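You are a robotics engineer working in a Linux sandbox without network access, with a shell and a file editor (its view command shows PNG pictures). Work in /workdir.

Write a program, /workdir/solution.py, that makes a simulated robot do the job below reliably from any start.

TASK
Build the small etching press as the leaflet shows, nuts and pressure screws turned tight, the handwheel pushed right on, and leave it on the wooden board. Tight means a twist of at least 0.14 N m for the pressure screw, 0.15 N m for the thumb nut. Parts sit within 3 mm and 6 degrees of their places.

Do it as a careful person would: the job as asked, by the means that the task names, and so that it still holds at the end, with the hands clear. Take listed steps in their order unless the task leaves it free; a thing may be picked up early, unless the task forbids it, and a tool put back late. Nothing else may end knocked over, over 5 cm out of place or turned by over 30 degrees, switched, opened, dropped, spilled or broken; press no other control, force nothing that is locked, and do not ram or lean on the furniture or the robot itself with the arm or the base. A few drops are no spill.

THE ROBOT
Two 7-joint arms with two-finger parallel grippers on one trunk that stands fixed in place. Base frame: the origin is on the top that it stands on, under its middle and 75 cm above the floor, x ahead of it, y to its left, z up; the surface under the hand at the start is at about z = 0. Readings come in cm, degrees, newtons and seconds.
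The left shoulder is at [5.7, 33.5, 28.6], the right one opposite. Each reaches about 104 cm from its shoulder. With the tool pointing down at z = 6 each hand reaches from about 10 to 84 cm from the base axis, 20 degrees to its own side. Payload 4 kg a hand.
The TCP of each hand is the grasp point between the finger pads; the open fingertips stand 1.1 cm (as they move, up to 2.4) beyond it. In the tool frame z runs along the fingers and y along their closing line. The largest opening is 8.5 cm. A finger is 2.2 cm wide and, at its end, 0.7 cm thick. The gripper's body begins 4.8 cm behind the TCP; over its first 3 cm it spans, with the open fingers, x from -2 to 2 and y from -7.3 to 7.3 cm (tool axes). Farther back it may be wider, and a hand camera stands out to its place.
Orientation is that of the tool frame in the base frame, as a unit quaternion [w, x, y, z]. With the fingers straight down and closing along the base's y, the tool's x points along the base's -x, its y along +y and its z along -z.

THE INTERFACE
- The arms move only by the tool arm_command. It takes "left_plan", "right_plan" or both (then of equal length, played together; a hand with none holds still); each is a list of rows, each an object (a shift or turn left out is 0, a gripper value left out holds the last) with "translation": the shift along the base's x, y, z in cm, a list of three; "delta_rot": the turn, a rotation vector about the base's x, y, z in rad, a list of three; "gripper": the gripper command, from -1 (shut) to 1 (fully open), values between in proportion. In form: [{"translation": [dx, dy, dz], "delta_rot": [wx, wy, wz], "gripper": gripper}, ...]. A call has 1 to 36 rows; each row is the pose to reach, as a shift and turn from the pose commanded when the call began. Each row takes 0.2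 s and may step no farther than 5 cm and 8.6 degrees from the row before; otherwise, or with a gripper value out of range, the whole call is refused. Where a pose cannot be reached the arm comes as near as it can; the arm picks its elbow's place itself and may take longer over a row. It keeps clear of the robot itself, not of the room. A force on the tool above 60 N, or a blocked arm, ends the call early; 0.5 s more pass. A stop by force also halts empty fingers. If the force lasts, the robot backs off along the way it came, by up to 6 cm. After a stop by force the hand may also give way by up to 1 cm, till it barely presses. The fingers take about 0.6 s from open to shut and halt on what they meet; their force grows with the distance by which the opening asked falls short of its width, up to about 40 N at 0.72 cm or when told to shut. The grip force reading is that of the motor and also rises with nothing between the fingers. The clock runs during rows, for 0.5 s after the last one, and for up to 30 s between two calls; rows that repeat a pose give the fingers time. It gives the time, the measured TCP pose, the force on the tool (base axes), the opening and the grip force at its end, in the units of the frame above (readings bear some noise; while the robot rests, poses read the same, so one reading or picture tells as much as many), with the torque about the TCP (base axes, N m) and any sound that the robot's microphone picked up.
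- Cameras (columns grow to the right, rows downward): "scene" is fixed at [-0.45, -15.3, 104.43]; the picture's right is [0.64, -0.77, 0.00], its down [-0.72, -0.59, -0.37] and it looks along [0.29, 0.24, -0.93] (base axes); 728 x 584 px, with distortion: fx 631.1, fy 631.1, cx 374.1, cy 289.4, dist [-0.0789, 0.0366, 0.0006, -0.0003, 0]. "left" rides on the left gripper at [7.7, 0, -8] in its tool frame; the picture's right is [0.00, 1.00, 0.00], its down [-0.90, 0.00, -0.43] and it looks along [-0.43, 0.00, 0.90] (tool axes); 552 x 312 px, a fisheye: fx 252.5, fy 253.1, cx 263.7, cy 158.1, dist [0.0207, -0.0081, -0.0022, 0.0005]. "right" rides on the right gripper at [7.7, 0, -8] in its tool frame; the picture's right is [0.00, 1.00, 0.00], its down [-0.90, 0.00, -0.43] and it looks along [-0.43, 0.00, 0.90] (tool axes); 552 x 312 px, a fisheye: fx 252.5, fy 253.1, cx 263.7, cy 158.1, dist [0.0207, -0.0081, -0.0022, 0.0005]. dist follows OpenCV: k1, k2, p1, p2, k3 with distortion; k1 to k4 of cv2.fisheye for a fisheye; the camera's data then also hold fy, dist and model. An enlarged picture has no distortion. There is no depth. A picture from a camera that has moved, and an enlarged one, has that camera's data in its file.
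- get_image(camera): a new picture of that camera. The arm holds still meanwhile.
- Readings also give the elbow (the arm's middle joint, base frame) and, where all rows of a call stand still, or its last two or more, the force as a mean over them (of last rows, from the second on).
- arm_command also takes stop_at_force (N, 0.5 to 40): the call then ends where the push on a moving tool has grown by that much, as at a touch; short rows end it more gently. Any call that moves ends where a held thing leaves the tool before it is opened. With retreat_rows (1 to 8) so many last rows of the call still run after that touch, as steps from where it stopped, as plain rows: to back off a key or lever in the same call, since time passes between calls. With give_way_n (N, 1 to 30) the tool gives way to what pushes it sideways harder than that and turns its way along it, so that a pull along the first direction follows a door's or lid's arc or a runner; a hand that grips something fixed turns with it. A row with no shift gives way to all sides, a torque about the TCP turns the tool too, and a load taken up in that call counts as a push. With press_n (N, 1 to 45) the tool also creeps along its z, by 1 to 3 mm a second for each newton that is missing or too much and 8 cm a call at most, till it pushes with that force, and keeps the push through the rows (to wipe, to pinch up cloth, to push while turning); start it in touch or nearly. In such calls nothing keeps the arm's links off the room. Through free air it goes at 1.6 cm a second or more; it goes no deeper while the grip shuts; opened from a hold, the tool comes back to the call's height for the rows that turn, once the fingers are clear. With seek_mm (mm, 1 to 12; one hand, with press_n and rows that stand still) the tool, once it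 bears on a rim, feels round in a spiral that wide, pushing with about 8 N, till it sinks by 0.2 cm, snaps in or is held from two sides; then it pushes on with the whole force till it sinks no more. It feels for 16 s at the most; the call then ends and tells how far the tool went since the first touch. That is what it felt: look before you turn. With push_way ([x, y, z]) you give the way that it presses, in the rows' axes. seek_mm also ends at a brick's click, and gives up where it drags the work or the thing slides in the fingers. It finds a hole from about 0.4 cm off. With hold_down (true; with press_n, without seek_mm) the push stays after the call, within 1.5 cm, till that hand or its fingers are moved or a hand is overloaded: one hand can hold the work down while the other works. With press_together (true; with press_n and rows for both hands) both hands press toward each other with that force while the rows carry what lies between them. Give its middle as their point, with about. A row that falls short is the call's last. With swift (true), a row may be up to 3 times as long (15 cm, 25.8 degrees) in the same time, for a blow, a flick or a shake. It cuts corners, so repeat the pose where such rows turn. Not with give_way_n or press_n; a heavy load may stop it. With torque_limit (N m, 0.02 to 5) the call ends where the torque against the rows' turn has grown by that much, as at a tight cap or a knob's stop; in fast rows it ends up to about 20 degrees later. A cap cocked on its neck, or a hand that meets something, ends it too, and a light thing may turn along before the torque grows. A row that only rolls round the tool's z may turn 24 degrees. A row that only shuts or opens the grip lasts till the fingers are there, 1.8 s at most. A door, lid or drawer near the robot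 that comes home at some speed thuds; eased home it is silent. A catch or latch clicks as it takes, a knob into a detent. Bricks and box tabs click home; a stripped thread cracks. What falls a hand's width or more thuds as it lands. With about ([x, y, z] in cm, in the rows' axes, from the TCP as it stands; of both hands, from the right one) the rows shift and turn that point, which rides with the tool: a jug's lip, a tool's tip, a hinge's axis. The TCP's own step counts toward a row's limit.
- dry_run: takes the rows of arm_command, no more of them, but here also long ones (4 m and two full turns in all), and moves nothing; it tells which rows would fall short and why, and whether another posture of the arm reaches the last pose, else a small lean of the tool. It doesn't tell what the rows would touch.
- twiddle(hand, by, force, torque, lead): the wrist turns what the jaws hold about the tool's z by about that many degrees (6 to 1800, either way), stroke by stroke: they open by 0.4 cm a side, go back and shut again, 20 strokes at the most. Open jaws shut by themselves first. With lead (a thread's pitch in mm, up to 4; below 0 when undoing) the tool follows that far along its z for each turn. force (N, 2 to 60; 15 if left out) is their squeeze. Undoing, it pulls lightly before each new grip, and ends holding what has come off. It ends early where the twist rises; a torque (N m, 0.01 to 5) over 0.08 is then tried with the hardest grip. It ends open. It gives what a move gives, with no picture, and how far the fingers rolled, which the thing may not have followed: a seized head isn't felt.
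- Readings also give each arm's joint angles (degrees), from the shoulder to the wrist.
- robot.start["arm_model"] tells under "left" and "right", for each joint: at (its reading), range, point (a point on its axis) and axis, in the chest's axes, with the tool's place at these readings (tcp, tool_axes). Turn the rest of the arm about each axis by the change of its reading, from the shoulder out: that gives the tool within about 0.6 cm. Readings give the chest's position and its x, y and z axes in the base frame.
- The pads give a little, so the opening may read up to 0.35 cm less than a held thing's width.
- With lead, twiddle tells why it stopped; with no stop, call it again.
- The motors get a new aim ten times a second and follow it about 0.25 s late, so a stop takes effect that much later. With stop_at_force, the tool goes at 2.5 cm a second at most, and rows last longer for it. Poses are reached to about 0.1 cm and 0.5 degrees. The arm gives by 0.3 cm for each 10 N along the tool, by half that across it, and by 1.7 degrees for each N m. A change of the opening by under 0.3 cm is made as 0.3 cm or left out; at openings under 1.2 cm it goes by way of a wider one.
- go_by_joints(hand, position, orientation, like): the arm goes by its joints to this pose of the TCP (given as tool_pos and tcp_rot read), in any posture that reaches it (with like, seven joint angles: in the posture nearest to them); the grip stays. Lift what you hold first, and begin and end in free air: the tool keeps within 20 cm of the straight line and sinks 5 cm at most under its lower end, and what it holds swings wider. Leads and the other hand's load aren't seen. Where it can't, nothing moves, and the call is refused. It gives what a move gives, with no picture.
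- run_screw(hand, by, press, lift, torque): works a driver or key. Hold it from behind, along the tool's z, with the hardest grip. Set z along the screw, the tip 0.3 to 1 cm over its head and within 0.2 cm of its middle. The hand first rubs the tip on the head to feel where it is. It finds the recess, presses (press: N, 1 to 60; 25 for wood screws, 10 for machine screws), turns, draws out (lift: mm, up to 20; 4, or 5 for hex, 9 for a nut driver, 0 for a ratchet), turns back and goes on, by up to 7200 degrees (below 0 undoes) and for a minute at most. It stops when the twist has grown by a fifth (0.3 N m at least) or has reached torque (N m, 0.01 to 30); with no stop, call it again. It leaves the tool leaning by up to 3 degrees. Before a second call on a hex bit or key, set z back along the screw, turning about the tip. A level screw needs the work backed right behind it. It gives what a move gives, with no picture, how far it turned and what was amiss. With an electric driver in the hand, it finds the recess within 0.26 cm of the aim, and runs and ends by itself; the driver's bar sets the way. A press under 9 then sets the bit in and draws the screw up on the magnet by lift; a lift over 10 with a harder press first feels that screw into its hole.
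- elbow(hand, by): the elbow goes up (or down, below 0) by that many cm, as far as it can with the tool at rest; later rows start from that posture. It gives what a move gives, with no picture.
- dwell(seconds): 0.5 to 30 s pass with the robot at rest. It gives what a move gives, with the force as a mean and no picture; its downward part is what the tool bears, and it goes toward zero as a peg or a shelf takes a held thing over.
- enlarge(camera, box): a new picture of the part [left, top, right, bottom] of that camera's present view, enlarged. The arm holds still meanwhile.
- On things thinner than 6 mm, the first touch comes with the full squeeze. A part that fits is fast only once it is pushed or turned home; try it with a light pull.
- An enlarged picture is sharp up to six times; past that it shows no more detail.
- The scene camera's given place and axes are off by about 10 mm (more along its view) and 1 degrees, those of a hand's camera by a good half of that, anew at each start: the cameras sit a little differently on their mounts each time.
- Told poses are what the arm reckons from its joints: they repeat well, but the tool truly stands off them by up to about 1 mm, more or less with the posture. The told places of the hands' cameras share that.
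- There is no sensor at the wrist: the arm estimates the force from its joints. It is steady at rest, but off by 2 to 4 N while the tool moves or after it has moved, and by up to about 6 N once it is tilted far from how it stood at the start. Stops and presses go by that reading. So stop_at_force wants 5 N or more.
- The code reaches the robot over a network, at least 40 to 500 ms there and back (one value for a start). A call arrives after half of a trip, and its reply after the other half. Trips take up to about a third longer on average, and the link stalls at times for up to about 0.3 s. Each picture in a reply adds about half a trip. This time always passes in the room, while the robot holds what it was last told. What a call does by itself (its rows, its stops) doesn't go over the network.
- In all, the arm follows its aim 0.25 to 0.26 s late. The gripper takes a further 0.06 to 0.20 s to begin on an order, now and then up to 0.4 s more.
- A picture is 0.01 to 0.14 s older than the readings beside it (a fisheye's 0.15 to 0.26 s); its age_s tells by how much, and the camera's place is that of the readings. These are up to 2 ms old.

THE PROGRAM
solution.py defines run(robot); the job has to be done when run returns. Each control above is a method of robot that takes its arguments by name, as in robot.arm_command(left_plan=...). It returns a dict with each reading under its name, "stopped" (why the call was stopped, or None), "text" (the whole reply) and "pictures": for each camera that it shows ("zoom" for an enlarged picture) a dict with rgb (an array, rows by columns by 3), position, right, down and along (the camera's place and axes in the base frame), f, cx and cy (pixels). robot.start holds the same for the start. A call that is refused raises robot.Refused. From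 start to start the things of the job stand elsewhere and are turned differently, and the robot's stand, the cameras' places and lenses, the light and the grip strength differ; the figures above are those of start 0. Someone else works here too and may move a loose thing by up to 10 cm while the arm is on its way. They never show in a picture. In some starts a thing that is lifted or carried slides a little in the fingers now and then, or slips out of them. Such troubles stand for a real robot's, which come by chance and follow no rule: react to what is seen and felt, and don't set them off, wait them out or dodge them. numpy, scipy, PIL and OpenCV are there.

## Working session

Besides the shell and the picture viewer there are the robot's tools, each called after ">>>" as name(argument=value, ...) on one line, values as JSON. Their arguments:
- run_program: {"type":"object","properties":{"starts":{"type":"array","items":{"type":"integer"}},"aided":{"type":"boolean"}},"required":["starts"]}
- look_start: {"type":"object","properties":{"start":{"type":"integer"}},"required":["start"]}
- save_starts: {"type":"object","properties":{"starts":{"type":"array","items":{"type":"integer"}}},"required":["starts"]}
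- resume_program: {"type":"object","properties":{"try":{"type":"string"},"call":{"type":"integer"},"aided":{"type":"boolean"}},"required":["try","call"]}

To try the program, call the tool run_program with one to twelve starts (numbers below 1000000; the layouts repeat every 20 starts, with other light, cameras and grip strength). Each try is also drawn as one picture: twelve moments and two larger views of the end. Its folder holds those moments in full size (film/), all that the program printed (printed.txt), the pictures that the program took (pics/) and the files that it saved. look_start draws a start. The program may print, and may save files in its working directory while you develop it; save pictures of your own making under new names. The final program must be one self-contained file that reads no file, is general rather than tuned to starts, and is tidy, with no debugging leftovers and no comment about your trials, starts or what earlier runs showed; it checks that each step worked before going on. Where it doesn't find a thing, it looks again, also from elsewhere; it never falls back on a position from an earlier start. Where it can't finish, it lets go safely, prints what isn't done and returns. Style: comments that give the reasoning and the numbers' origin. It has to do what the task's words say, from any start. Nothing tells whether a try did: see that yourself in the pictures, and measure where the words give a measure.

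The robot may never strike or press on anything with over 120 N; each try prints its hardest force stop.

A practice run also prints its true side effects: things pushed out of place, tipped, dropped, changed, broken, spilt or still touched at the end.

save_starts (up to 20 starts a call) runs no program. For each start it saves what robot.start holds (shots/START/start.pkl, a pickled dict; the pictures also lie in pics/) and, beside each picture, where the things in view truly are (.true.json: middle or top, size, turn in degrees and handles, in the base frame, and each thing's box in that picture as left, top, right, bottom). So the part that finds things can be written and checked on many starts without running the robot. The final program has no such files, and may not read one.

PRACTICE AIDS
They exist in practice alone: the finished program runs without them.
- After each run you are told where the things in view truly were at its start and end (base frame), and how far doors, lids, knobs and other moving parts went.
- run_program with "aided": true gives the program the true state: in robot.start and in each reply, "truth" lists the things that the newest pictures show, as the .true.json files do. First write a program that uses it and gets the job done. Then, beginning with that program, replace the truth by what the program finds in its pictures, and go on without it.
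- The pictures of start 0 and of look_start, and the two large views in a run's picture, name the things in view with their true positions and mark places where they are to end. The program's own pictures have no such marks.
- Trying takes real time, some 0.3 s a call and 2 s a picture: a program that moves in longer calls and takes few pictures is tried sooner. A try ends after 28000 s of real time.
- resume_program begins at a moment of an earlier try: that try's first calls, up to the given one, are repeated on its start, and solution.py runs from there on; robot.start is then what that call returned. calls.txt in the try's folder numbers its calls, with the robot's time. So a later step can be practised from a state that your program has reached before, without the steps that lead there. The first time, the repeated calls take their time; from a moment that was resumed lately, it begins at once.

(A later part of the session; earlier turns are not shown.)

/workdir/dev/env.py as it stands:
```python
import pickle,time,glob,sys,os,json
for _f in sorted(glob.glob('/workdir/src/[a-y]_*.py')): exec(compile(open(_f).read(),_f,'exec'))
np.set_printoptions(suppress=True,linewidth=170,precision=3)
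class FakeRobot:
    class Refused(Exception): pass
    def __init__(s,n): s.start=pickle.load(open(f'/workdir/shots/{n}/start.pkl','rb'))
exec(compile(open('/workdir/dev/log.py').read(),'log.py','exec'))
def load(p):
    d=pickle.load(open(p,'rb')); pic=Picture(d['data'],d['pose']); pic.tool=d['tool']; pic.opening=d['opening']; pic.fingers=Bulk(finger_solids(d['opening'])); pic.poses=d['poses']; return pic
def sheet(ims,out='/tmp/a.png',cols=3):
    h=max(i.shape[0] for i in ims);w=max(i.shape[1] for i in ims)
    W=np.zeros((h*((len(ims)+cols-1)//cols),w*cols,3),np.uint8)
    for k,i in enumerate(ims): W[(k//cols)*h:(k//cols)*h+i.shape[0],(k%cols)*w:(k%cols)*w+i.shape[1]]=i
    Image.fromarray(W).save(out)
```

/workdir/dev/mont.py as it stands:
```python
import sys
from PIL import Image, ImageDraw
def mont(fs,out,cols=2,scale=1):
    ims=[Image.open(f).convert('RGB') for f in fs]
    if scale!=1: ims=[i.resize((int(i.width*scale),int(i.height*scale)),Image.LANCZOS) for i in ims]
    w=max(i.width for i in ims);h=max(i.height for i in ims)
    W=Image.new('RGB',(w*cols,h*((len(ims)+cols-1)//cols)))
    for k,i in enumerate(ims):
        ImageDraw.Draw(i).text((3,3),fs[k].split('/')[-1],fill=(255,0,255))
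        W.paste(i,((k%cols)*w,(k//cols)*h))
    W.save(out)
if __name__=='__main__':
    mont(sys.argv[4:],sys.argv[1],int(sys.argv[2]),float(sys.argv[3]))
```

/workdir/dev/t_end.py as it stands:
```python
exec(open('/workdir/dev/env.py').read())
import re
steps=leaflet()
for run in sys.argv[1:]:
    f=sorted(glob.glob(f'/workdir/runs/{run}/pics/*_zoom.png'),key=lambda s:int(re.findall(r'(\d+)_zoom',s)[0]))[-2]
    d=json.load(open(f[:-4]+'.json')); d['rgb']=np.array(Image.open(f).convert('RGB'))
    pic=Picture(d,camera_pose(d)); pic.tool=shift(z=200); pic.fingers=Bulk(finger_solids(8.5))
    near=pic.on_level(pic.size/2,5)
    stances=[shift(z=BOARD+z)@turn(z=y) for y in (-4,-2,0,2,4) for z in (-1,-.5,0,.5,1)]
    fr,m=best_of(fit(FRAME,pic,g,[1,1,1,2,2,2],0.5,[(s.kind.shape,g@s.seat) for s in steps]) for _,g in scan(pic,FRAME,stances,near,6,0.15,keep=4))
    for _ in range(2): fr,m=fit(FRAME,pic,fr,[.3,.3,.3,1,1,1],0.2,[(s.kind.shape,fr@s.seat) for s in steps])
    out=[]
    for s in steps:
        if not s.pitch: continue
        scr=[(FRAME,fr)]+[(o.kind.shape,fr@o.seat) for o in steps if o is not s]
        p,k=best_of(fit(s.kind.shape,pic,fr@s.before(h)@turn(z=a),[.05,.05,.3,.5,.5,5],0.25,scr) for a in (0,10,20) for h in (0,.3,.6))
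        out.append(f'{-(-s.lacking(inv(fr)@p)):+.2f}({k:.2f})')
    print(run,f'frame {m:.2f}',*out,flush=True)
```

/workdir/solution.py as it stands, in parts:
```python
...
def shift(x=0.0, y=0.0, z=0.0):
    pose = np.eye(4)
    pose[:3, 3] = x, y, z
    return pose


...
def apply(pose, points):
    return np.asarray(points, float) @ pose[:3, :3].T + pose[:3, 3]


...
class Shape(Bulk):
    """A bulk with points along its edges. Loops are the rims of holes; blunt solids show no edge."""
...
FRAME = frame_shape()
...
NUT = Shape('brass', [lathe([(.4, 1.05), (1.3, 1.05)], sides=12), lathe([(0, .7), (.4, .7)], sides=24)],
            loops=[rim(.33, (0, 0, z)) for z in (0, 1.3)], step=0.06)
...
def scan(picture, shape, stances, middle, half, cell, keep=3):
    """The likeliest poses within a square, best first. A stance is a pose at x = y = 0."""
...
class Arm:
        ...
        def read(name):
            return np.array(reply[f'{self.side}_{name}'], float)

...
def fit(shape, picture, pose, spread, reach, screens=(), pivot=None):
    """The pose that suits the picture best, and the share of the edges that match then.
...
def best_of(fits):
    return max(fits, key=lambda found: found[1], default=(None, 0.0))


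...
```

>>> run_program(starts=[112,113,114,115,116,117,118,119,2342,51363,777012,90481])

```text
start 112: the program ran to its end; ended at 2473 s after 738 calls; force stops 0; side effects: none; picture: runs/031_start112/film.png
truly, at the start (base frame, cm): small press frame middle [31.8, 1.1, 5.8], turned -90.0 degrees; wooden board top [32.8, 1.1, 0.0], turned -90.0 degrees; bearing block middle [22.8, 15.6, 1.7], turned -90.0 degrees; bearing block middle [22.8, -13.4, 1.7], turned 90.0 degrees; guide roller middle [26.8, 30.1, 2.4], turned -90.0 degrees; bearing block middle [29.8, 15.6, 1.7], turned -90.0 degrees; bearing block middle [29.8, -13.4, 1.7], turned 90.0 degrees; guide roller middle [26.8, 35.1, 2.4], turned -90.0 degrees; lower roller middle [26.8, 23.1, 3.0], turned -90.0 degrees; upper roller middle [27.6, -20.9, 3.4], turned -90.0 degrees; press bed middle [41.3, 24.6, 3.2], turned -90.0 degrees; handwheel middle [23.8, -30.9, 4.9], turned -90.0 degrees; press bridge middle [45.0, -17.3, 2.0], turned -90.0 degrees; press bridge middle [45.0, -28.5, 2.0], turned -90.0 degrees; pressure screw middle [31.8, -27.9, 3.3], turned -90.0 degrees; thumb nut middle [40.0, -14.4, 1.6], turned -90.0 degrees
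truly, at the end (base frame, cm): small press frame middle [32.1, 1.1, 5.8], turned -90.0 degrees; wooden board top [32.8, 1.1, 0.0], turned -90.0 degrees; bearing block middle [37.6, 1.1, 3.1], turned -90.0 degrees; bearing block middle [37.6, 1.1, 7.7], turned 90.0 degrees; guide roller middle [32.1, -5.1, 4.1], turned -90.0 degrees; bearing block middle [26.6, 1.1, 3.1], turned -90.0 degrees; bearing block middle [26.6, 1.1, 7.7], turned 90.0 degrees; guide roller middle [32.1, 7.3, 4.1], turned -90.0 degrees; lower roller middle [32.1, 1.1, 3.5], turned -90.0 degrees; upper roller middle [30.9, 1.1, 7.3], turned -90.0 degrees; press bed middle [32.2, 1.1, 6.0], turned -90.0 degrees; handwheel middle [24.4, 1.1, 7.3], turned -89.0 degrees; press bridge middle [37.6, 1.1, 9.1], turned -90.0 degrees; press bridge middle [26.6, 1.1, 9.1], turned -90.0 degrees; pressure screw middle [37.6, 1.1, 10.9], turned -90.0 degrees; thumb nut middle [37.6, 3.8, 10.1], turned -104.0 degrees
thumb nut: a part slipped; looking again
The press is built.

start 113: the program ran to its end; ended at 2892 s after 789 calls; force stops 0; side effects: none; picture: runs/031_start113/film.png
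truly, at the start (base frame, cm): small press frame middle [31.8, 1.1, 5.8], turned -90.0 degrees; wooden board top [32.8, 1.1, 0.0], turned -90.0 degrees; bearing block middle [22.8, 15.6, 1.7], turned -90.0 degrees; bearing block middle [22.8, -13.4, 1.7], turned 90.0 degrees; guide roller middle [26.8, 30.1, 2.4], turned -90.0 degrees; bearing block middle [45.0, -5.4, 1.7], turned -20.0 degrees; bearing block middle [29.8, -13.4, 1.7], turned 90.0 degrees; guide roller middle [26.8, 35.1, 2.4], turned -90.0 degrees; lower roller middle [26.8, 23.1, 3.0], turned -90.0 degrees; upper roller middle [27.6, -20.9, 3.4], turned -90.0 degrees; press bed middle [41.3, 24.6, 3.2], turned -90.0 degrees; handwheel middle [23.8, -30.9, 4.9], turned -90.0 degrees; press bridge middle [45.0, -17.3, 2.0], turned -90.0 degrees; press bridge middle [45.0, -28.5, 2.0], turned -90.0 degrees; pressure screw middle [31.8, -27.9, 3.3], turned -90.0 degrees; thumb nut middle [46.7, -10.5, 1.6], turned -67.0 degrees
truly, at the end (base frame, cm): small press frame middle [32.7, 1.2, 5.8], turned -91.0 degrees; wooden board top [32.8, 1.1, 0.0], turned -90.0 degrees; bearing block middle [38.2, 1.1, 3.1], turned -91.0 degrees; bearing block middle [38.1, 1.1, 7.7], turned 89.0 degrees; guide roller middle [32.5, -5.0, 4.1], turned -91.0 degrees; bearing block middle [27.2, 1.3, 3.1], turned 89.0 degrees; bearing block middle [27.1, 1.3, 7.7], turned 89.0 degrees; guide roller middle [32.8, 7.4, 4.1], turned -91.0 degrees; lower roller middle [32.7, 1.2, 3.5], turned -91.0 degrees; upper roller middle [31.5, 1.2, 7.3], turned -91.0 degrees; press bed middle [32.7, 1.2, 6.0], turned -91.0 degrees; handwheel middle [25.0, 1.3, 7.3], turned -91.0 degrees; press bridge middle [38.2, 1.1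, 9.1], turned -91.0 degrees; press bridge middle [27.2, 1.3, 9.1], turned -91.0 degrees; pressure screw middle [38.2, 1.1, 10.9], turned -91.0 degrees; thumb nut middle [27.1, -1.4, 10.1], turned 140.0 degrees
thumb nut: a part slipped; looking again
The press is built.

start 114: the program ran to its end; ended at 2742 s after 753 calls; force stops 0; side effects: none; picture: runs/031_start114/film.png
truly, at the start (base frame, cm): small press frame middle [31.8, -3.9, 5.8], turned -90.0 degrees; wooden board top [32.8, -3.9, 0.0], turned -90.0 degrees; bearing block middle [22.8, 10.6, 1.7], turned -90.0 degrees; bearing block middle [22.8, -18.4, 1.7], turned 90.0 degrees; guide roller middle [26.8, 25.1, 2.4], turned -90.0 degrees; bearing block middle [29.8, 10.6, 1.7], turned -90.0 degrees; bearing block middle [29.8, -18.4, 1.7], turned 90.0 degrees; guide roller middle [26.8, 30.1, 2.4], turned -90.0 degrees; lower roller middle [26.8, 18.1, 3.0], turned -90.0 degrees; upper roller middle [27.6, -25.9, 3.4], turned -90.0 degrees; press bed middle [41.3, 19.6, 3.2], turned -90.0 degrees; handwheel middle [23.8, -35.9, 4.9], turned -90.0 degrees; press bridge middle [45.0, -22.3, 2.0], turned -90.0 degrees; press bridge middle [45.0, -33.5, 2.0], turned -90.0 degrees; pressure screw middle [31.8, -32.9, 3.3], turned -90.0 degrees; thumb nut middle [40.0, -19.4, 1.6], turned -90.0 degrees
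truly, at the end (base frame, cm): small press frame middle [32.1, -3.9, 5.8], turned -90.0 degrees; wooden board top [32.8, -3.9, 0.0], turned -90.0 degrees; bearing block middle [37.7, -3.9, 3.1], turned -90.0 degrees; bearing block middle [37.6, -3.9, 7.7], turned 90.0 degrees; guide roller middle [32.2, 2.3, 4.1], turned -90.0 degrees; bearing block middle [26.6, -3.8, 3.1], turned -90.0 degrees; bearing block middle [26.6, -3.8, 7.7], turned 90.0 degrees; guide roller middle [32.1, -10.1, 4.1], turned -90.0 degrees; lower roller middle [32.2, -3.8, 3.5], turned -90.0 degrees; upper roller middle [31.0, -3.9, 7.3], turned -91.0 degrees; press bed middle [32.2, -3.8, 6.0], turned -91.0 degrees; handwheel middle [24.5, -3.8, 7.3], turned 90.0 degrees; press bridge middle [37.7, -3.9, 9.1], turned -91.0 degrees; press bridge middle [26.7, -3.8, 9.1], turned -91.0 degrees; pressure screw middle [26.7, -3.8, 10.9], turned -91.0 degrees; thumb nut middle [37.6, -6.6, 10.1], turned -100.0 degrees
The press is built.

start 115: the program ran to its end; ended at 2450 s after 741 calls; force stops 0; side effects: none; picture: runs/031_start115/film.png
truly, at the start (base frame, cm): small press frame middle [31.8, 6.1, 5.8], turned -90.0 degrees; wooden board top [32.8, 6.1, 0.0], turned -90.0 degrees; bearing block middle [22.8, 20.6, 1.7], turned -90.0 degrees; bearing block middle [22.8, -8.4, 1.7], turned 90.0 degrees; guide roller middle [26.8, 35.1, 2.4], turned -90.0 degrees; bearing block middle [29.8, 20.6, 1.7], turned -90.0 degrees; bearing block middle [29.8, -8.4, 1.7], turned 90.0 degrees; guide roller middle [26.8, 40.1, 2.4], turned -90.0 degrees; lower roller middle [26.8, 28.1, 3.0], turned -90.0 degrees; upper roller middle [27.6, -15.9, 3.4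], turned -90.0 degrees; press bed middle [41.3, 29.6, 3.2], turned -90.0 degrees; handwheel middle [23.8, -25.9, 4.9], turned -90.0 degrees; press bridge middle [45.0, -12.3, 2.0], turned -90.0 degrees; press bridge middle [45.0, -23.5, 2.0], turned -90.0 degrees; pressure screw middle [31.8, -22.9, 3.3], turned -90.0 degrees; thumb nut middle [40.0, -9.4, 1.6], turned -90.0 degrees
truly, at the end (base frame, cm): small press frame middle [32.3, 6.1, 5.8], turned -90.0 degrees; wooden board top [32.8, 6.1, 0.0], turned -90.0 degrees; bearing block middle [26.7, 6.2, 3.1], turned -90.0 degrees; bearing block middle [26.7, 6.1, 7.7], turned 90.0 degrees; guide roller middle [32.2, -0.1, 4.1], turned -90.0 degrees; bearing block middle [37.8, 6.1, 3.1], turned -90.0 degrees; bearing block middle [37.7, 6.1, 7.7], turned 90.0 degrees; guide roller middle [32.3, 12.3, 4.1], turned -90.0 degrees; lower roller middle [32.3, 6.1, 3.5], turned -90.0 degrees; upper roller middle [31.1, 6.1, 7.3], turned -90.0 degrees; press bed middle [32.3, 6.1, 6.0], turned -90.0 degrees; handwheel middle [24.6, 6.1, 7.2], turned -90.0 degrees; press bridge middle [37.8, 6.1, 9.1], turned -91.0 degrees; press bridge middle [26.8, 6.2, 9.1], turned -91.0 degrees; pressure screw middle [37.8, 6.1, 10.9], turned -90.0 degrees; thumb nut middle [37.7, 3.4, 10.1], turned -100.0 degrees
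The press is built.

start 116: the program ran to its end; ended at 2589 s after 762 calls; force stops 0; side effects: none; picture: runs/031_start116/film.png
truly, at the start (base frame, cm): small press frame middle [31.8, 6.1, 5.8], turned -90.0 degrees; wooden board top [32.8, 6.1, 0.0], turned -90.0 degrees; bearing block middle [22.8, 20.6, 1.7], turned -90.0 degrees; bearing block middle [22.8, -8.4, 1.7], turned 90.0 degrees; guide roller middle [26.8, 35.1, 2.4], turned -90.0 degrees; bearing block middle [29.8, 20.6, 1.7], turned -90.0 degrees; bearing block middle [29.8, -8.4, 1.7], turned 90.0 degrees; guide roller middle [26.8, 40.1, 2.4], turned -90.0 degrees; lower roller middle [26.8, 28.1, 3.0], turned -90.0 degrees; upper roller middle [27.6, -15.9, 3.4], turned -90.0 degrees; press bed middle [41.3, 29.6, 3.2], turned -90.0 degrees; handwheel middle [23.8, -25.9, 4.9], turned -90.0 degrees; press bridge middle [45.0, -12.3, 2.0], turned -90.0 degrees; press bridge middle [45.0, -23.5, 2.0], turned -90.0 degrees; pressure screw middle [31.8, -22.9, 3.3], turned -90.0 degrees; thumb nut middle [40.0, -9.4, 1.6], turned -90.0 degrees
truly, at the end (base frame, cm): small press frame middle [32.2, 6.2, 5.8], turned -91.0 degrees; wooden board top [32.8, 6.1, 0.0], turned -90.0 degrees; bearing block middle [37.8, 6.1, 3.1], turned -91.0 degrees; bearing block middle [37.7, 6.1, 7.7], turned 89.0 degrees; guide roller middle [32.2, -0.1, 4.1], turned -91.0 degrees; bearing block middle [26.8, 6.2, 3.1], turned -91.0 degrees; bearing block middle [26.7, 6.2, 7.7], turned 89.0 degrees; guide roller middle [32.4, 12.3, 4.1], turned -91.0 degrees; lower roller middle [32.3, 6.1, 3.5], turned -91.0 degrees; upper roller middle [31.0, 6.2, 7.3], turned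 -91.0 degrees; press bed middle [32.3, 6.1, 6.0], turned -91.0 degrees; handwheel middle [24.5, 6.3, 7.2], turned -90.0 degrees; press bridge middle [37.8, 6.1, 9.1], turned -91.0 degrees; press bridge middle [26.7, 6.3, 9.1], turned -90.0 degrees; pressure screw middle [37.8, 6.1, 10.9], turned -91.0 degrees; thumb nut middle [37.8, 8.8, 10.1], turned -101.0 degrees
The press is built.

start 117: the program ran to its end; ended at 2692 s after 741 calls; force stops 0; side effects: none; picture: runs/031_start117/film.png
truly, at the start (base frame, cm): small press frame middle [31.8, 6.1, 5.8], turned -90.0 degrees; wooden board top [32.8, 6.1, 0.0], turned -90.0 degrees; bearing block middle [22.8, 20.6, 1.7], turned -90.0 degrees; bearing block middle [22.8, -8.4, 1.7], turned 90.0 degrees; guide roller middle [26.8, 35.1, 2.4], turned -90.0 degrees; bearing block middle [29.8, 20.6, 1.7], turned -90.0 degrees; bearing block middle [29.8, -8.4, 1.7], turned 90.0 degrees; guide roller middle [26.8, 40.1, 2.4], turned -90.0 degrees; lower roller middle [26.8, 28.1, 3.0], turned -90.0 degrees; upper roller middle [27.6, -15.9, 3.4], turned -90.0 degrees; press bed middle [41.3, 29.6, 3.2], turned -90.0 degrees; handwheel middle [23.8, -25.9, 4.9], turned -90.0 degrees; press bridge middle [45.0, -12.3, 2.0], turned -90.0 degrees; press bridge middle [45.0, -23.5, 2.0], turned -90.0 degrees; pressure screw middle [31.8, -22.9, 3.3], turned -90.0 degrees; thumb nut middle [40.0, -9.4, 1.6], turned -90.0 degrees
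truly, at the end (base frame, cm): small press frame middle [32.2, 6.1, 5.8], turned -91.0 degrees; wooden board top [32.8, 6.1, 0.0], turned -90.0 degrees; bearing block middle [37.7, 6.1, 3.1], turned -91.0 degrees; bearing block middle [26.7, 6.2, 7.7], turned 89.0 degrees; guide roller middle [32.2, -0.1, 4.1], turned -91.0 degrees; bearing block middle [26.8, 6.2, 3.1], turned -91.0 degrees; bearing block middle [37.7, 6.0, 7.7], turned 89.0 degrees; guide roller middle [32.3, 12.3, 4.1], turned -91.0 degrees; lower roller middle [32.3, 6.2, 3.5], turned -91.0 degrees; upper roller middle [31.1, 6.1, 7.3], turned -91.0 degrees; press bed middle [32.3, 6.1, 6.0], turned -91.0 degrees; handwheel middle [24.6, 6.2, 7.3], turned -90.0 degrees; press bridge middle [26.8, 6.2, 9.1], turned -91.0 degrees; press bridge middle [37.8, 6.0, 9.1], turned -91.0 degrees; pressure screw middle [37.8, 6.0, 10.9], turned -89.0 degrees; thumb nut middle [26.8, 8.9, 10.1], turned -104.0 degrees
bearing block: a part slipped; looking again
The press is built.

start 118: the program ran to its end; ended at 2546 s after 745 calls; force stops 0; side effects: none; picture: runs/031_start118/film.png
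truly, at the start (base frame, cm): small press frame middle [31.8, 6.1, 5.8], turned -90.0 degrees; wooden board top [32.8, 6.1, 0.0], turned -90.0 degrees; bearing block middle [22.8, 20.6, 1.7], turned -90.0 degrees; bearing block middle [22.8, -8.4, 1.7], turned 90.0 degrees; guide roller middle [26.8, 35.1, 2.4], turned -90.0 degrees; bearing block middle [29.8, 20.6, 1.7], turned -90.0 degrees; bearing block middle [29.8, -8.4, 1.7], turned 90.0 degrees; guide roller middle [26.8, 40.1, 2.4], turned -90.0 degrees; lower roller middle [26.8, 28.1, 3.0], turned -90.0 degrees; upper roller middle [27.6, -15.9, 3.4], turned -90.0 degrees; press bed middle [41.3, 29.6, 3.2], turned -90.0 degrees; handwheel middle [23.8, -25.9, 4.9], turned -90.0 degrees; press bridge middle [45.0, -12.3, 2.0], turned -90.0 degrees; press bridge middle [45.0, -23.5, 2.0], turned -90.0 degrees; pressure screw middle [31.8, -22.9, 3.3], turned -90.0 degrees; thumb nut middle [40.0, -9.4, 1.6], turned -90.0 degrees
truly, at the end (base frame, cm): small press frame middle [32.3, 6.2, 5.8], turned -91.0 degrees; wooden board top [32.8, 6.1, 0.0], turned -90.0 degrees; bearing block middle [37.8, 6.1, 3.1], turned -91.0 degrees; bearing block middle [26.8, 6.2, 7.7], turned 89.0 degrees; guide roller middle [32.2, -0.1, 4.1], turned -91.0 degrees; bearing block middle [26.8, 6.2, 3.1], turned -91.0 degrees; bearing block middle [37.8, 6.1, 7.7], turned 89.0 degrees; guide roller middle [32.3, 12.3, 4.1], turned -91.0 degrees; lower roller middle [32.3, 6.2, 3.5], turned -91.0 degrees; upper roller middle [31.1, 6.2, 7.3], turned -91.0 degrees; press bed middle [32.3, 6.1, 6.0], turned -91.0 degrees; handwheel middle [24.6, 6.3, 7.3], turned -90.0 degrees; press bridge middle [26.8, 6.2,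 9.1], turned -91.0 degrees; press bridge middle [37.8, 6.1, 9.1], turned -91.0 degrees; pressure screw middle [37.8, 6.1, 10.9], turned -89.0 degrees; thumb nut middle [26.8, 3.5, 10.1], turned 49.0 degrees
thumb nut: a part slipped; looking again
The press is built.

start 119: the program ran to its end; ended at 2523 s after 758 calls; force stops 0; side effects: none; picture: runs/031_start119/film.png
truly, at the start (base frame, cm): small press frame middle [31.8, 6.1, 5.8], turned -90.0 degrees; wooden board top [32.8, 6.1, 0.0], turned -90.0 degrees; bearing block middle [22.8, 20.6, 1.7], turned -90.0 degrees; bearing block middle [22.8, -8.4, 1.7], turned 90.0 degrees; guide roller middle [26.8, 35.1, 2.4], turned -90.0 degrees; bearing block middle [29.8, 20.6, 1.7], turned -90.0 degrees; bearing block middle [29.8, -8.4, 1.7], turned 90.0 degrees; guide roller middle [26.8, 40.1, 2.4], turned -90.0 degrees; lower roller middle [26.8, 28.1, 3.0], turned -90.0 degrees; upper roller middle [27.6, -15.9, 3.4], turned -90.0 degrees; press bed middle [41.3, 29.6, 3.2], turned -90.0 degrees; handwheel middle [23.8, -25.9, 4.9], turned -90.0 degrees; press bridge middle [45.0, -12.3, 2.0], turned -90.0 degrees; press bridge middle [45.0, -23.5, 2.0], turned -90.0 degrees; pressure screw middle [31.8, -22.9, 3.3], turned -90.0 degrees; thumb nut middle [40.0, -9.4, 1.6], turned -90.0 degrees
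truly, at the end (base frame, cm): small press frame middle [32.5, 6.2, 5.8], turned -91.0 degrees; wooden board top [32.8, 6.1, 0.0], turned -90.0 degrees; bearing block middle [38.0, 6.1, 3.1], turned -91.0 degrees; bearing block middle [27.0, 6.3, 7.7], turned 89.0 degrees; guide roller middle [32.4, -0.1, 4.1], turned -91.0 degrees; bearing block middle [27.0, 6.3, 3.1], turned -91.0 degrees; bearing block middle [38.0, 6.1, 7.7], turned 89.0 degrees; guide roller middle [32.6, 12.3, 4.1], turned -91.0 degrees; lower roller middle [32.5, 6.2, 3.5], turned -91.0 degrees; upper roller middle [31.3, 6.2, 7.3], turned -91.0 degrees; press bed middle [32.5, 6.1, 6.0], turned -91.0 degrees; handwheel middle [24.8, 6.3, 7.3], turned -90.0 degrees; press bridge middle [38.0, 6.1, 9.1], turned -91.0 degrees; press bridge middle [27.0, 6.3, 9.1], turned -91.0 degrees; pressure screw middle [38.0, 6.1, 10.9], turned -91.0 degrees; thumb nut middle [38.0, 8.8, 10.1], turned -98.0 degrees
thumb nut: a part slipped; looking again
The press is built.

start 2342: the program ran to its end; ended at 2464 s after 732 calls; force stops 0; side effects: none; picture: runs/031_start2342/film.png
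truly, at the start (base frame, cm): small press frame middle [26.8, 1.1, 5.8], turned -90.0 degrees; wooden board top [27.8, 1.1, 0.0], turned -90.0 degrees; bearing block middle [17.8, 15.6, 1.7], turned -90.0 degrees; bearing block middle [17.8, -13.4, 1.7], turned 90.0 degrees; guide roller middle [21.8, 30.1, 2.4], turned -90.0 degrees; bearing block middle [24.8, 15.6, 1.7], turned -90.0 degrees; bearing block middle [24.8, -13.4, 1.7], turned 90.0 degrees; guide roller middle [21.8, 35.1, 2.4], turned -90.0 degrees; lower roller middle [21.8, 23.1, 3.0], turned -90.0 degrees; upper roller middle [22.6, -20.9, 3.4], turned -90.0 degrees; press bed middle [36.3, 24.6, 3.2], turned -90.0 degrees; handwheel middle [18.8, -30.9, 4.9], turned -90.0 degrees; press bridge middle [40.0, -17.3, 2.0], turned -90.0 degrees; press bridge middle [40.0, -28.5, 2.0], turned -90.0 degrees; pressure screw middle [26.8, -27.9, 3.3], turned -90.0 degrees; thumb nut middle [41.1, -10.5, 1.6], turned 174.0 degrees
truly, at the end (base frame, cm): small press frame middle [27.3, 1.1, 5.8], turned -90.0 degrees; wooden board top [27.8, 1.1, 0.0], turned -90.0 degrees; bearing block middle [32.8, 1.1, 3.1], turned -90.0 degrees; bearing block middle [32.8, 1.1, 7.7], turned 90.0 degrees; guide roller middle [27.2, -5.1, 4.1], turned -90.0 degrees; bearing block middle [21.8, 1.2, 3.1], turned -91.0 degrees; bearing block middle [21.8, 1.2, 7.7], turned 90.0 degrees; guide roller middle [27.4, 7.3, 4.1], turned -90.0 degrees; lower roller middle [27.3, 1.2, 3.5], turned -91.0 degrees; upper roller middle [26.1, 1.1, 7.3], turned -90.0 degrees; press bed middle [27.3, 1.1, 6.0], turned -90.0 degrees; handwheel middle [19.6, 1.1, 7.3], turned -90.0 degrees; press bridge middle [32.8, 1.1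, 9.1], turned -90.0 degrees; press bridge middle [21.8, 1.2, 9.1], turned -91.0 degrees; pressure screw middle [32.8, 1.1, 10.9], turned -91.0 degrees; thumb nut middle [32.8, 3.8, 10.1], turned 172.0 degrees
The press is built.

start 51363: the program ran to its end; ended at 2736 s after 767 calls; force stops 0; side effects: none; picture: runs/031_start51363/film.png
truly, at the start (base frame, cm): small press frame middle [31.8, 1.1, 5.8], turned -90.0 degrees; wooden board top [32.8, 1.1, 0.0], turned -90.0 degrees; bearing block middle [22.8, 15.6, 1.7], turned -90.0 degrees; bearing block middle [22.8, -13.4, 1.7], turned 90.0 degrees; guide roller middle [26.8, 30.1, 2.4], turned -90.0 degrees; bearing block middle [34.3, -13.6, 1.7], turned 180.0 degrees; bearing block middle [29.8, -13.4, 1.7], turned 90.0 degrees; guide roller middle [26.8, 35.1, 2.4], turned -90.0 degrees; lower roller middle [26.8, 23.1, 3.0], turned -90.0 degrees; upper roller middle [27.6, -20.9, 3.4], turned -90.0 degrees; press bed middle [41.3, 24.6, 3.2], turned -90.0 degrees; handwheel middle [23.8, -30.9, 4.9], turned -90.0 degrees; press bridge middle [45.0, -17.3, 2.0], turned -90.0 degrees; press bridge middle [45.0, -28.5, 2.0], turned -90.0 degrees; pressure screw middle [31.8, -27.9, 3.3], turned -90.0 degrees; thumb nut middle [40.0, -14.4, 1.6], turned -90.0 degrees
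truly, at the end (base frame, cm): small press frame middle [32.1, 1.1, 5.8], turned -90.0 degrees; wooden board top [32.8, 1.1, 0.0], turned -90.0 degrees; bearing block middle [26.6, 1.2, 3.1], turned -90.0 degrees; bearing block middle [37.6, 1.1, 7.7], turned 90.0 degrees; guide roller middle [32.1, -5.1, 4.1], turned -90.0 degrees; bearing block middle [37.6, 1.1, 3.1], turned -90.0 degrees; bearing block middle [26.6, 1.2, 7.7], turned 90.0 degrees; guide roller middle [32.1, 7.3, 4.1], turned -90.0 degrees; lower roller middle [32.1, 1.1, 3.5], turned -90.0 degrees; upper roller middle [31.0, 1.1, 7.3], turned -91.0 degrees; press bed middle [32.2, 1.2, 6.0], turned -91.0 degrees; handwheel middle [24.4, 1.2, 7.3], turned -89.0 degrees; press bridge middle [37.7, 1.1, 9.1], turned -91.0 degrees; press bridge middle [26.6, 1.2, 9.1], turned -91.0 degrees; pressure screw middle [37.7, 1.1, 10.9], turned -89.0 degrees; thumb nut middle [37.6, -1.6, 10.1], turned -101.0 degrees
bearing block: a part slipped; looking again
The press is built.

start 777012: the program ran to its end; ended at 2551 s after 693 calls; force stops 0; side effects: none; picture: runs/031_start777012/film.png
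truly, at the start (base frame, cm): small press frame middle [31.8, 1.1, 5.8], turned -90.0 degrees; wooden board top [32.8, 1.1, 0.0], turned -90.0 degrees; bearing block middle [22.8, 15.6, 1.7], turned -90.0 degrees; bearing block middle [22.8, -13.4, 1.7], turned 90.0 degrees; guide roller middle [26.8, 30.1, 2.4], turned -90.0 degrees; bearing block middle [29.8, 15.6, 1.7], turned -90.0 degrees; bearing block middle [29.8, -13.4, 1.7], turned 90.0 degrees; guide roller middle [26.8, 35.1, 2.4], turned -90.0 degrees; lower roller middle [26.8, 23.1, 3.0], turned -90.0 degrees; upper roller middle [27.6, -20.9, 3.4], turned -90.0 degrees; press bed middle [41.3, 24.6, 3.2], turned -90.0 degrees; handwheel middle [23.8, -30.9, 4.9], turned -90.0 degrees; press bridge middle [45.0, -17.3, 2.0], turned -90.0 degrees; press bridge middle [45.0, -28.5, 2.0], turned -90.0 degrees; pressure screw middle [31.8, -27.9, 3.3], turned -90.0 degrees; thumb nut middle [40.0, -14.4, 1.6], turned -90.0 degrees
truly, at the end (base frame, cm): small press frame middle [32.1, 1.1, 5.8], turned -90.0 degrees; wooden board top [32.8, 1.1, 0.0], turned -90.0 degrees; bearing block middle [37.6, 1.1, 3.1], turned -90.0 degrees; bearing block middle [37.6, 1.1, 7.7], turned 90.0 degrees; guide roller middle [32.0, -5.1, 4.1], turned -90.0 degrees; bearing block middle [26.6, 1.1, 3.1], turned -90.0 degrees; bearing block middle [26.5, 1.1, 7.7], turned 90.0 degrees; guide roller middle [32.1, 7.3, 4.1], turned -90.0 degrees; lower roller middle [32.1, 1.1, 3.5], turned -90.0 degrees; upper roller middle [30.9, 1.1, 7.3], turned -90.0 degrees; press bed middle [32.2, 1.0, 6.0], turned -90.0 degrees; handwheel middle [24.4, 1.1, 7.3], turned -90.0 degrees; press bridge middle [37.6, 1.1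, 9.1], turned -90.0 degrees; press bridge middle [26.6, 1.1, 9.1], turned -90.0 degrees; pressure screw middle [37.6, 1.1, 10.9], turned -90.0 degrees; thumb nut middle [26.6, -1.6, 10.1], turned -105.0 degrees
The press is built.

start 90481: the program ran to its end; ended at 2510 s after 743 calls; force stops 0; side effects: none; picture: runs/031_start90481/film.png
truly, at the start (base frame, cm): small press frame middle [26.8, 1.1, 5.8], turned -90.0 degrees; wooden board top [27.8, 1.1, 0.0], turned -90.0 degrees; bearing block middle [17.8, 15.6, 1.7], turned -90.0 degrees; bearing block middle [17.8, -13.4, 1.7], turned 90.0 degrees; guide roller middle [21.8, 30.1, 2.4], turned -90.0 degrees; bearing block middle [24.8, 15.6, 1.7], turned -90.0 degrees; bearing block middle [24.8, -13.4, 1.7], turned 90.0 degrees; guide roller middle [21.8, 35.1, 2.4], turned -90.0 degrees; lower roller middle [21.8, 23.1, 3.0], turned -90.0 degrees; upper roller middle [22.6, -20.9, 3.4], turned -90.0 degrees; press bed middle [36.3, 24.6, 3.2], turned -90.0 degrees; handwheel middle [18.8, -30.9, 4.9], turned -90.0 degrees; press bridge middle [40.0, -17.3, 2.0], turned -90.0 degrees; press bridge middle [40.0, -28.5, 2.0], turned -90.0 degrees; pressure screw middle [26.8, -27.9, 3.3], turned -90.0 degrees; thumb nut middle [33.6, -12.3, 1.6], turned 33.0 degrees
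truly, at the end (base frame, cm): small press frame middle [27.1, 1.1, 5.8], turned -90.0 degrees; wooden board top [27.8, 1.1, 0.0], turned -90.0 degrees; bearing block middle [32.6, 1.0, 3.1], turned -90.0 degrees; bearing block middle [32.6, 1.1, 7.7], turned 90.0 degrees; guide roller middle [27.0, -5.1, 4.1], turned -90.0 degrees; bearing block middle [21.6, 1.1, 3.1], turned -90.0 degrees; bearing block middle [21.6, 1.1, 7.7], turned 90.0 degrees; guide roller middle [27.0, 7.3, 4.1], turned -90.0 degrees; lower roller middle [27.1, 1.1, 3.5], turned -90.0 degrees; upper roller middle [26.0, 1.1, 7.3], turned -90.0 degrees; press bed middle [27.2, 1.1, 6.0], turned -90.0 degrees; handwheel middle [19.4, 1.1, 7.3], turned -89.0 degrees; press bridge middle [32.7, 1.1, 9.1], turned -90.0 degrees; press bridge middle [21.6, 1.2, 9.1], turned -90.0 degrees; pressure screw middle [32.7, 1.1, 10.9], turned -89.0 degrees; thumb nut middle [32.6, 3.8, 10.1], turned 19.0 degrees
The press is built.
```

```bash
cd /workdir && python3 - <<'EOF'
s=open('dev/t_end.py').read()
old=s[s.index("    fr,m=best_of("):s.index("    for _ in range(2)")]
new='''    hide=lambda g:[(s.kind.shape,g@s.seat) for s in steps]
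    X=np.array([*near[:2]]); fr,m=None,0
    nuts=Shape('brass',[apply(s.seat,h.points) for s in steps if s.kind.shape is NUT for h in NUT.hulls],step=0.1)
    for _,g in scan(pic,nuts,stances,near,8,0.12,keep=3):
        g,_=fit(nuts,pic,g,[.5,.5,.5,1,1,2],0.4,(),g@shift(z=9))
        fr,m=best_of([(fr,m)]+[fit(FRAME,pic,g,[.5,.5,.5,2,2,2],r,hide(g),g@shift(z=9)) for r in (.15,.3,.6)])
'''
open('dev/t_end.py','w').write(s.replace(old,new))
EOF
(python3 dev/t_end.py $(cd runs; ls -d 030_*) > /tmp/e1.txt & python3 dev/t_end.py $(cd runs; ls -d 031_*) > /tmp/e2.txt; wait); cat /tmp/e1.txt /tmp/e2.txt
fs=""; for d in runs/031_*; do n=${d##*start}; f=$(ls $d/pics/*_zoom.png | sort -V | tail -2 | head -1); cp $f /tmp/end$n.png; fs="$fs /tmp/end$n.png"; done; python3 dev/mont.py /tmp/a.png 4 0.85 $fs; cat runs/03[01]_*/printed.txt | sort | uniq -c; grep -l slipped runs/03[01]_*/printed.txt | wc -l; cmp solution.py runs/031_start112/solution.py && echo same
```

```text
030_start100 frame 0.90 +0.03(0.92) -0.01(0.95) +0.04(0.99) -0.03(0.99) +0.01(0.95) -0.01(0.94)
030_start101 frame 0.93 -0.01(0.95) -0.03(0.99) +0.04(0.98) -0.02(0.97) -0.02(0.95) -0.01(0.87)
030_start102 frame 0.90 +0.07(0.98) -0.01(0.92) +0.07(0.96) -0.04(0.98) +0.01(0.95) -0.00(0.91)
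030_start103 frame 0.91 +0.02(0.97) +0.01(0.92) +0.06(0.99) -0.02(0.97) -0.00(0.95) -0.02(0.91)
030_start104 frame 0.87 -0.01(0.96) -0.00(0.94) +0.02(0.97) -0.04(0.99) -0.02(0.91) +0.00(0.84)
030_start105 frame 0.90 -0.06(0.91) -0.02(0.98) -0.02(0.98) +0.04(0.96) -0.03(0.85) -0.03(0.93)
030_start106 frame 0.88 +0.03(0.93) -0.01(0.96) +0.04(0.98) -0.02(0.99) -0.01(0.90) -0.04(0.81)
030_start107 frame 0.91 +0.00(0.97) -0.01(0.97) +0.03(0.99) -0.04(0.98) -0.01(0.92) -0.02(0.93)
030_start108 frame 0.93 +0.09(0.93) +0.03(0.98) +0.07(0.97) -0.04(0.99) +0.03(0.89) +0.01(0.95)
030_start109 frame 0.90 +0.12(0.86) +0.01(0.95) +0.08(0.95) -0.03(0.99) +0.00(0.88) -0.02(0.93)
030_start110 frame 0.93 -0.04(0.97) -0.02(0.95) -0.01(0.98) +0.02(0.99) +0.03(0.95) -0.02(0.98)
030_start111 frame 0.89 -0.05(0.97) +0.01(0.95) -0.02(0.98) +0.05(0.98) -0.03(0.86) -0.03(0.96)
031_start112 frame 0.91 +0.02(0.95) +0.01(0.94) +0.04(0.96) -0.01(0.98) -0.02(0.93) -0.03(0.81)
031_start113 frame 0.91 -0.02(0.95) -0.04(0.99) +0.01(0.99) -0.03(0.99) -0.00(0.97) -0.01(0.95)
031_start114 frame 0.92 +0.03(0.95) -0.01(0.98) +0.03(1.00) -0.03(0.97) +0.00(0.93) -0.01(0.89)
031_start115 frame 0.87 -0.05(0.89) +0.00(0.98) -0.01(0.95) +0.09(0.97) -0.03(0.89) -0.00(0.93)
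031_start116 frame 0.94 +0.01(0.97) -0.01(0.99) +0.02(0.99) -0.02(0.99) +0.00(0.95) -0.01(0.93)
031_start117 frame 0.94 -0.06(0.99) -0.03(1.00) -0.03(0.99) -0.01(0.98) -0.00(0.95) -0.02(0.96)
031_start118 frame 0.93 -0.01(0.96) -0.03(0.98) -0.01(0.98) -0.03(1.00) +0.03(0.94) -0.01(0.97)
031_start119 frame 0.92 +0.02(0.92) -0.02(0.99) +0.02(0.99) -0.03(1.00) +0.01(0.97) +0.01(0.93)
031_start2342 frame 0.93 +0.01(0.95) -0.01(0.99) +0.04(0.98) -0.02(0.98) +0.02(0.91) -0.02(0.86)
031_start51363 frame 0.91 +0.04(0.96) +0.03(0.98) +0.06(0.98) -0.04(0.96) -0.00(0.93) -0.02(0.91)
031_start777012 frame 0.89 +0.03(0.93) -0.00(0.99) +0.05(0.98) -0.04(0.98) +0.01(0.91) -0.03(0.90)
031_start90481 frame 0.88 +0.02(0.98) -0.00(0.99) +0.01(1.00) -0.04(0.99) +0.01(0.97) -0.02(0.98)
     24 The press is built.
      2 bearing block: a part slipped; looking again
      1 bridge: a part slipped; looking again
      5 thumb nut: a part slipped; looking again
7
same
```

View /tmp/a.png

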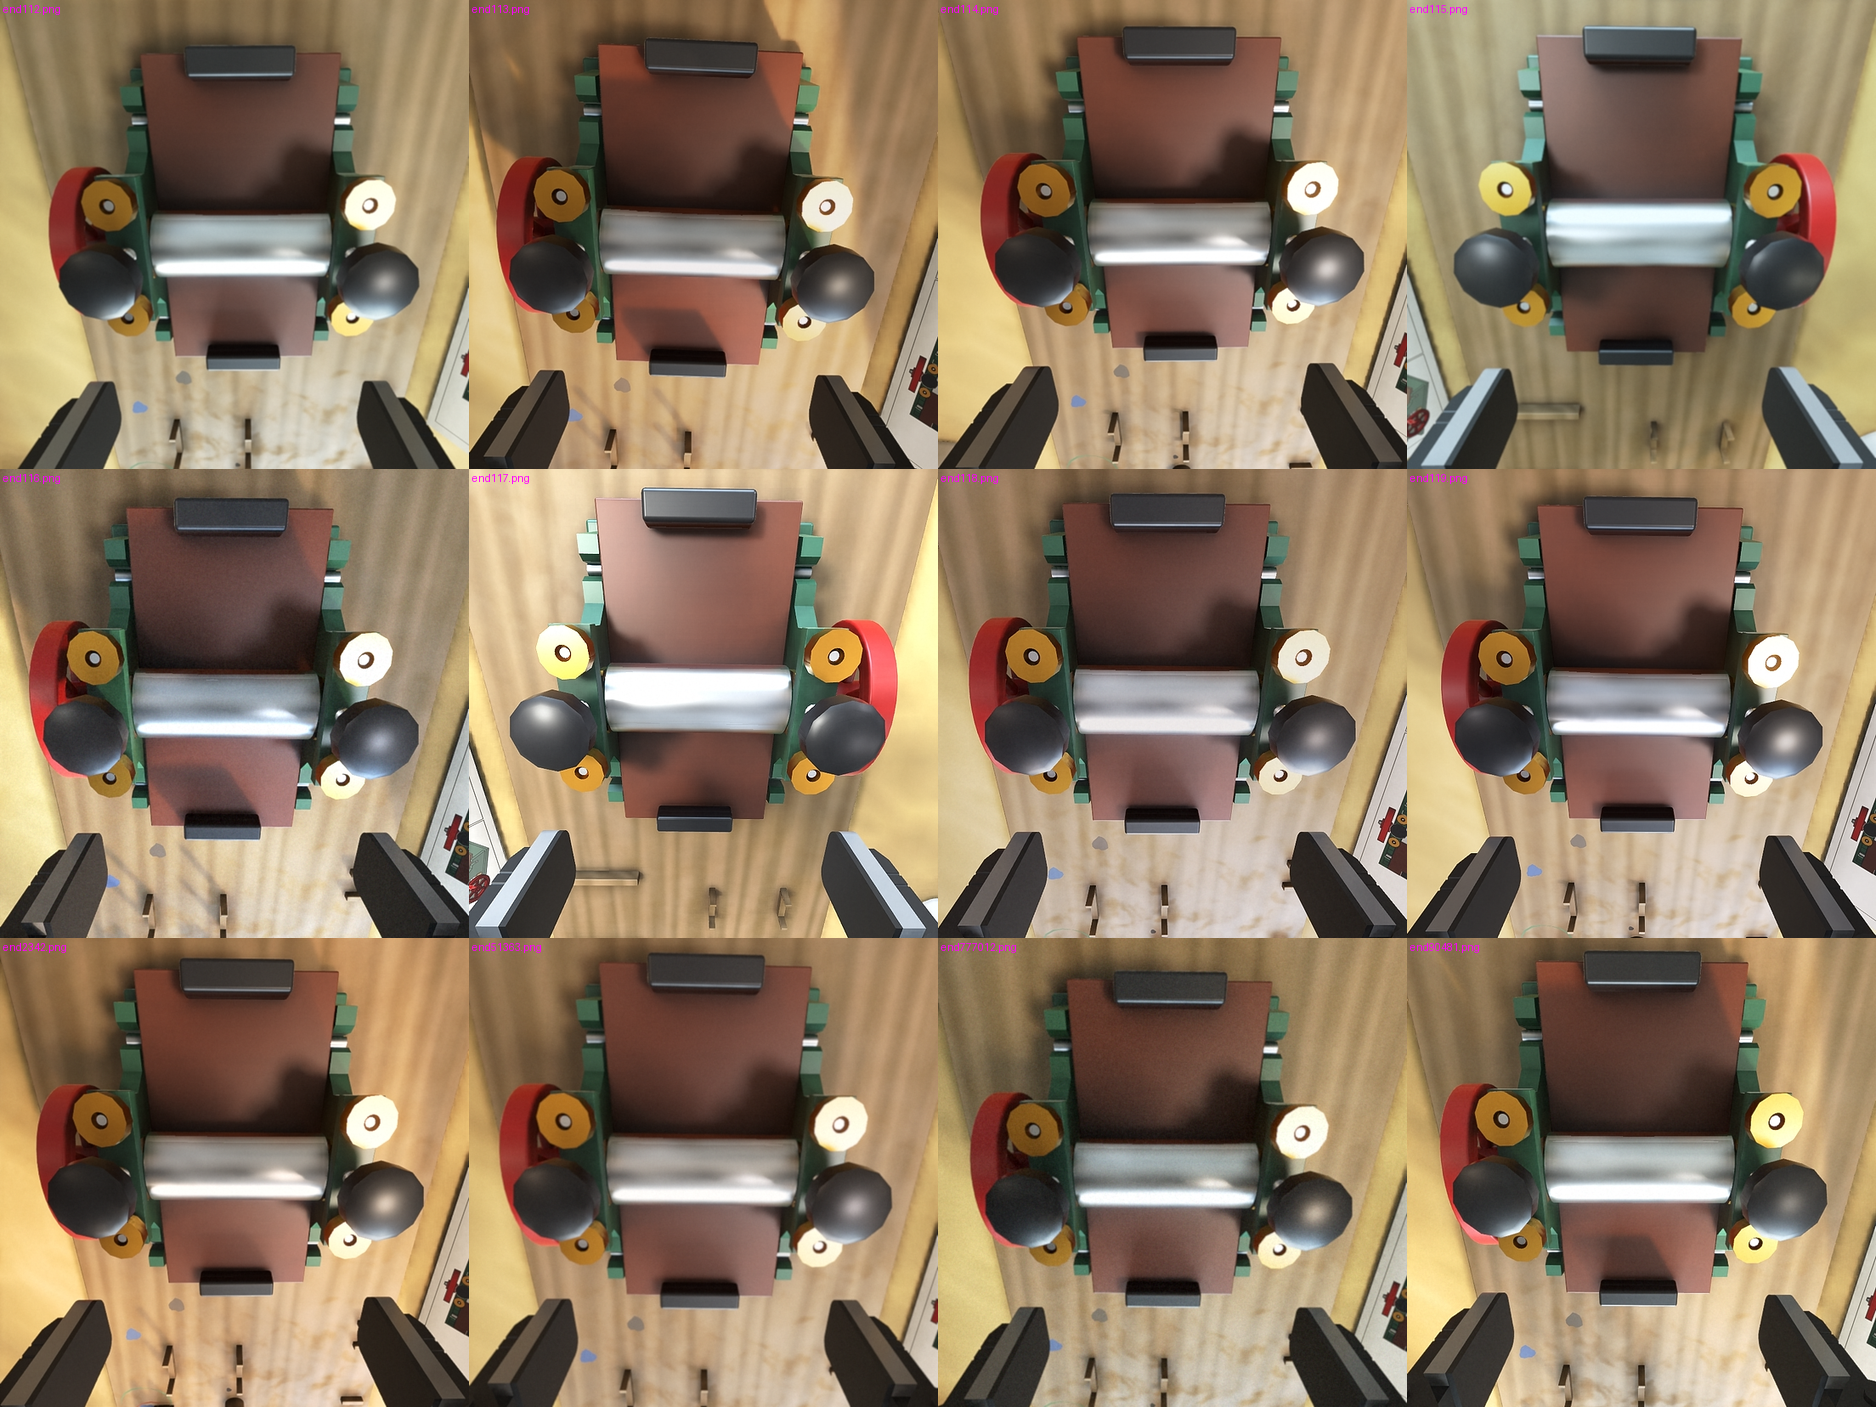

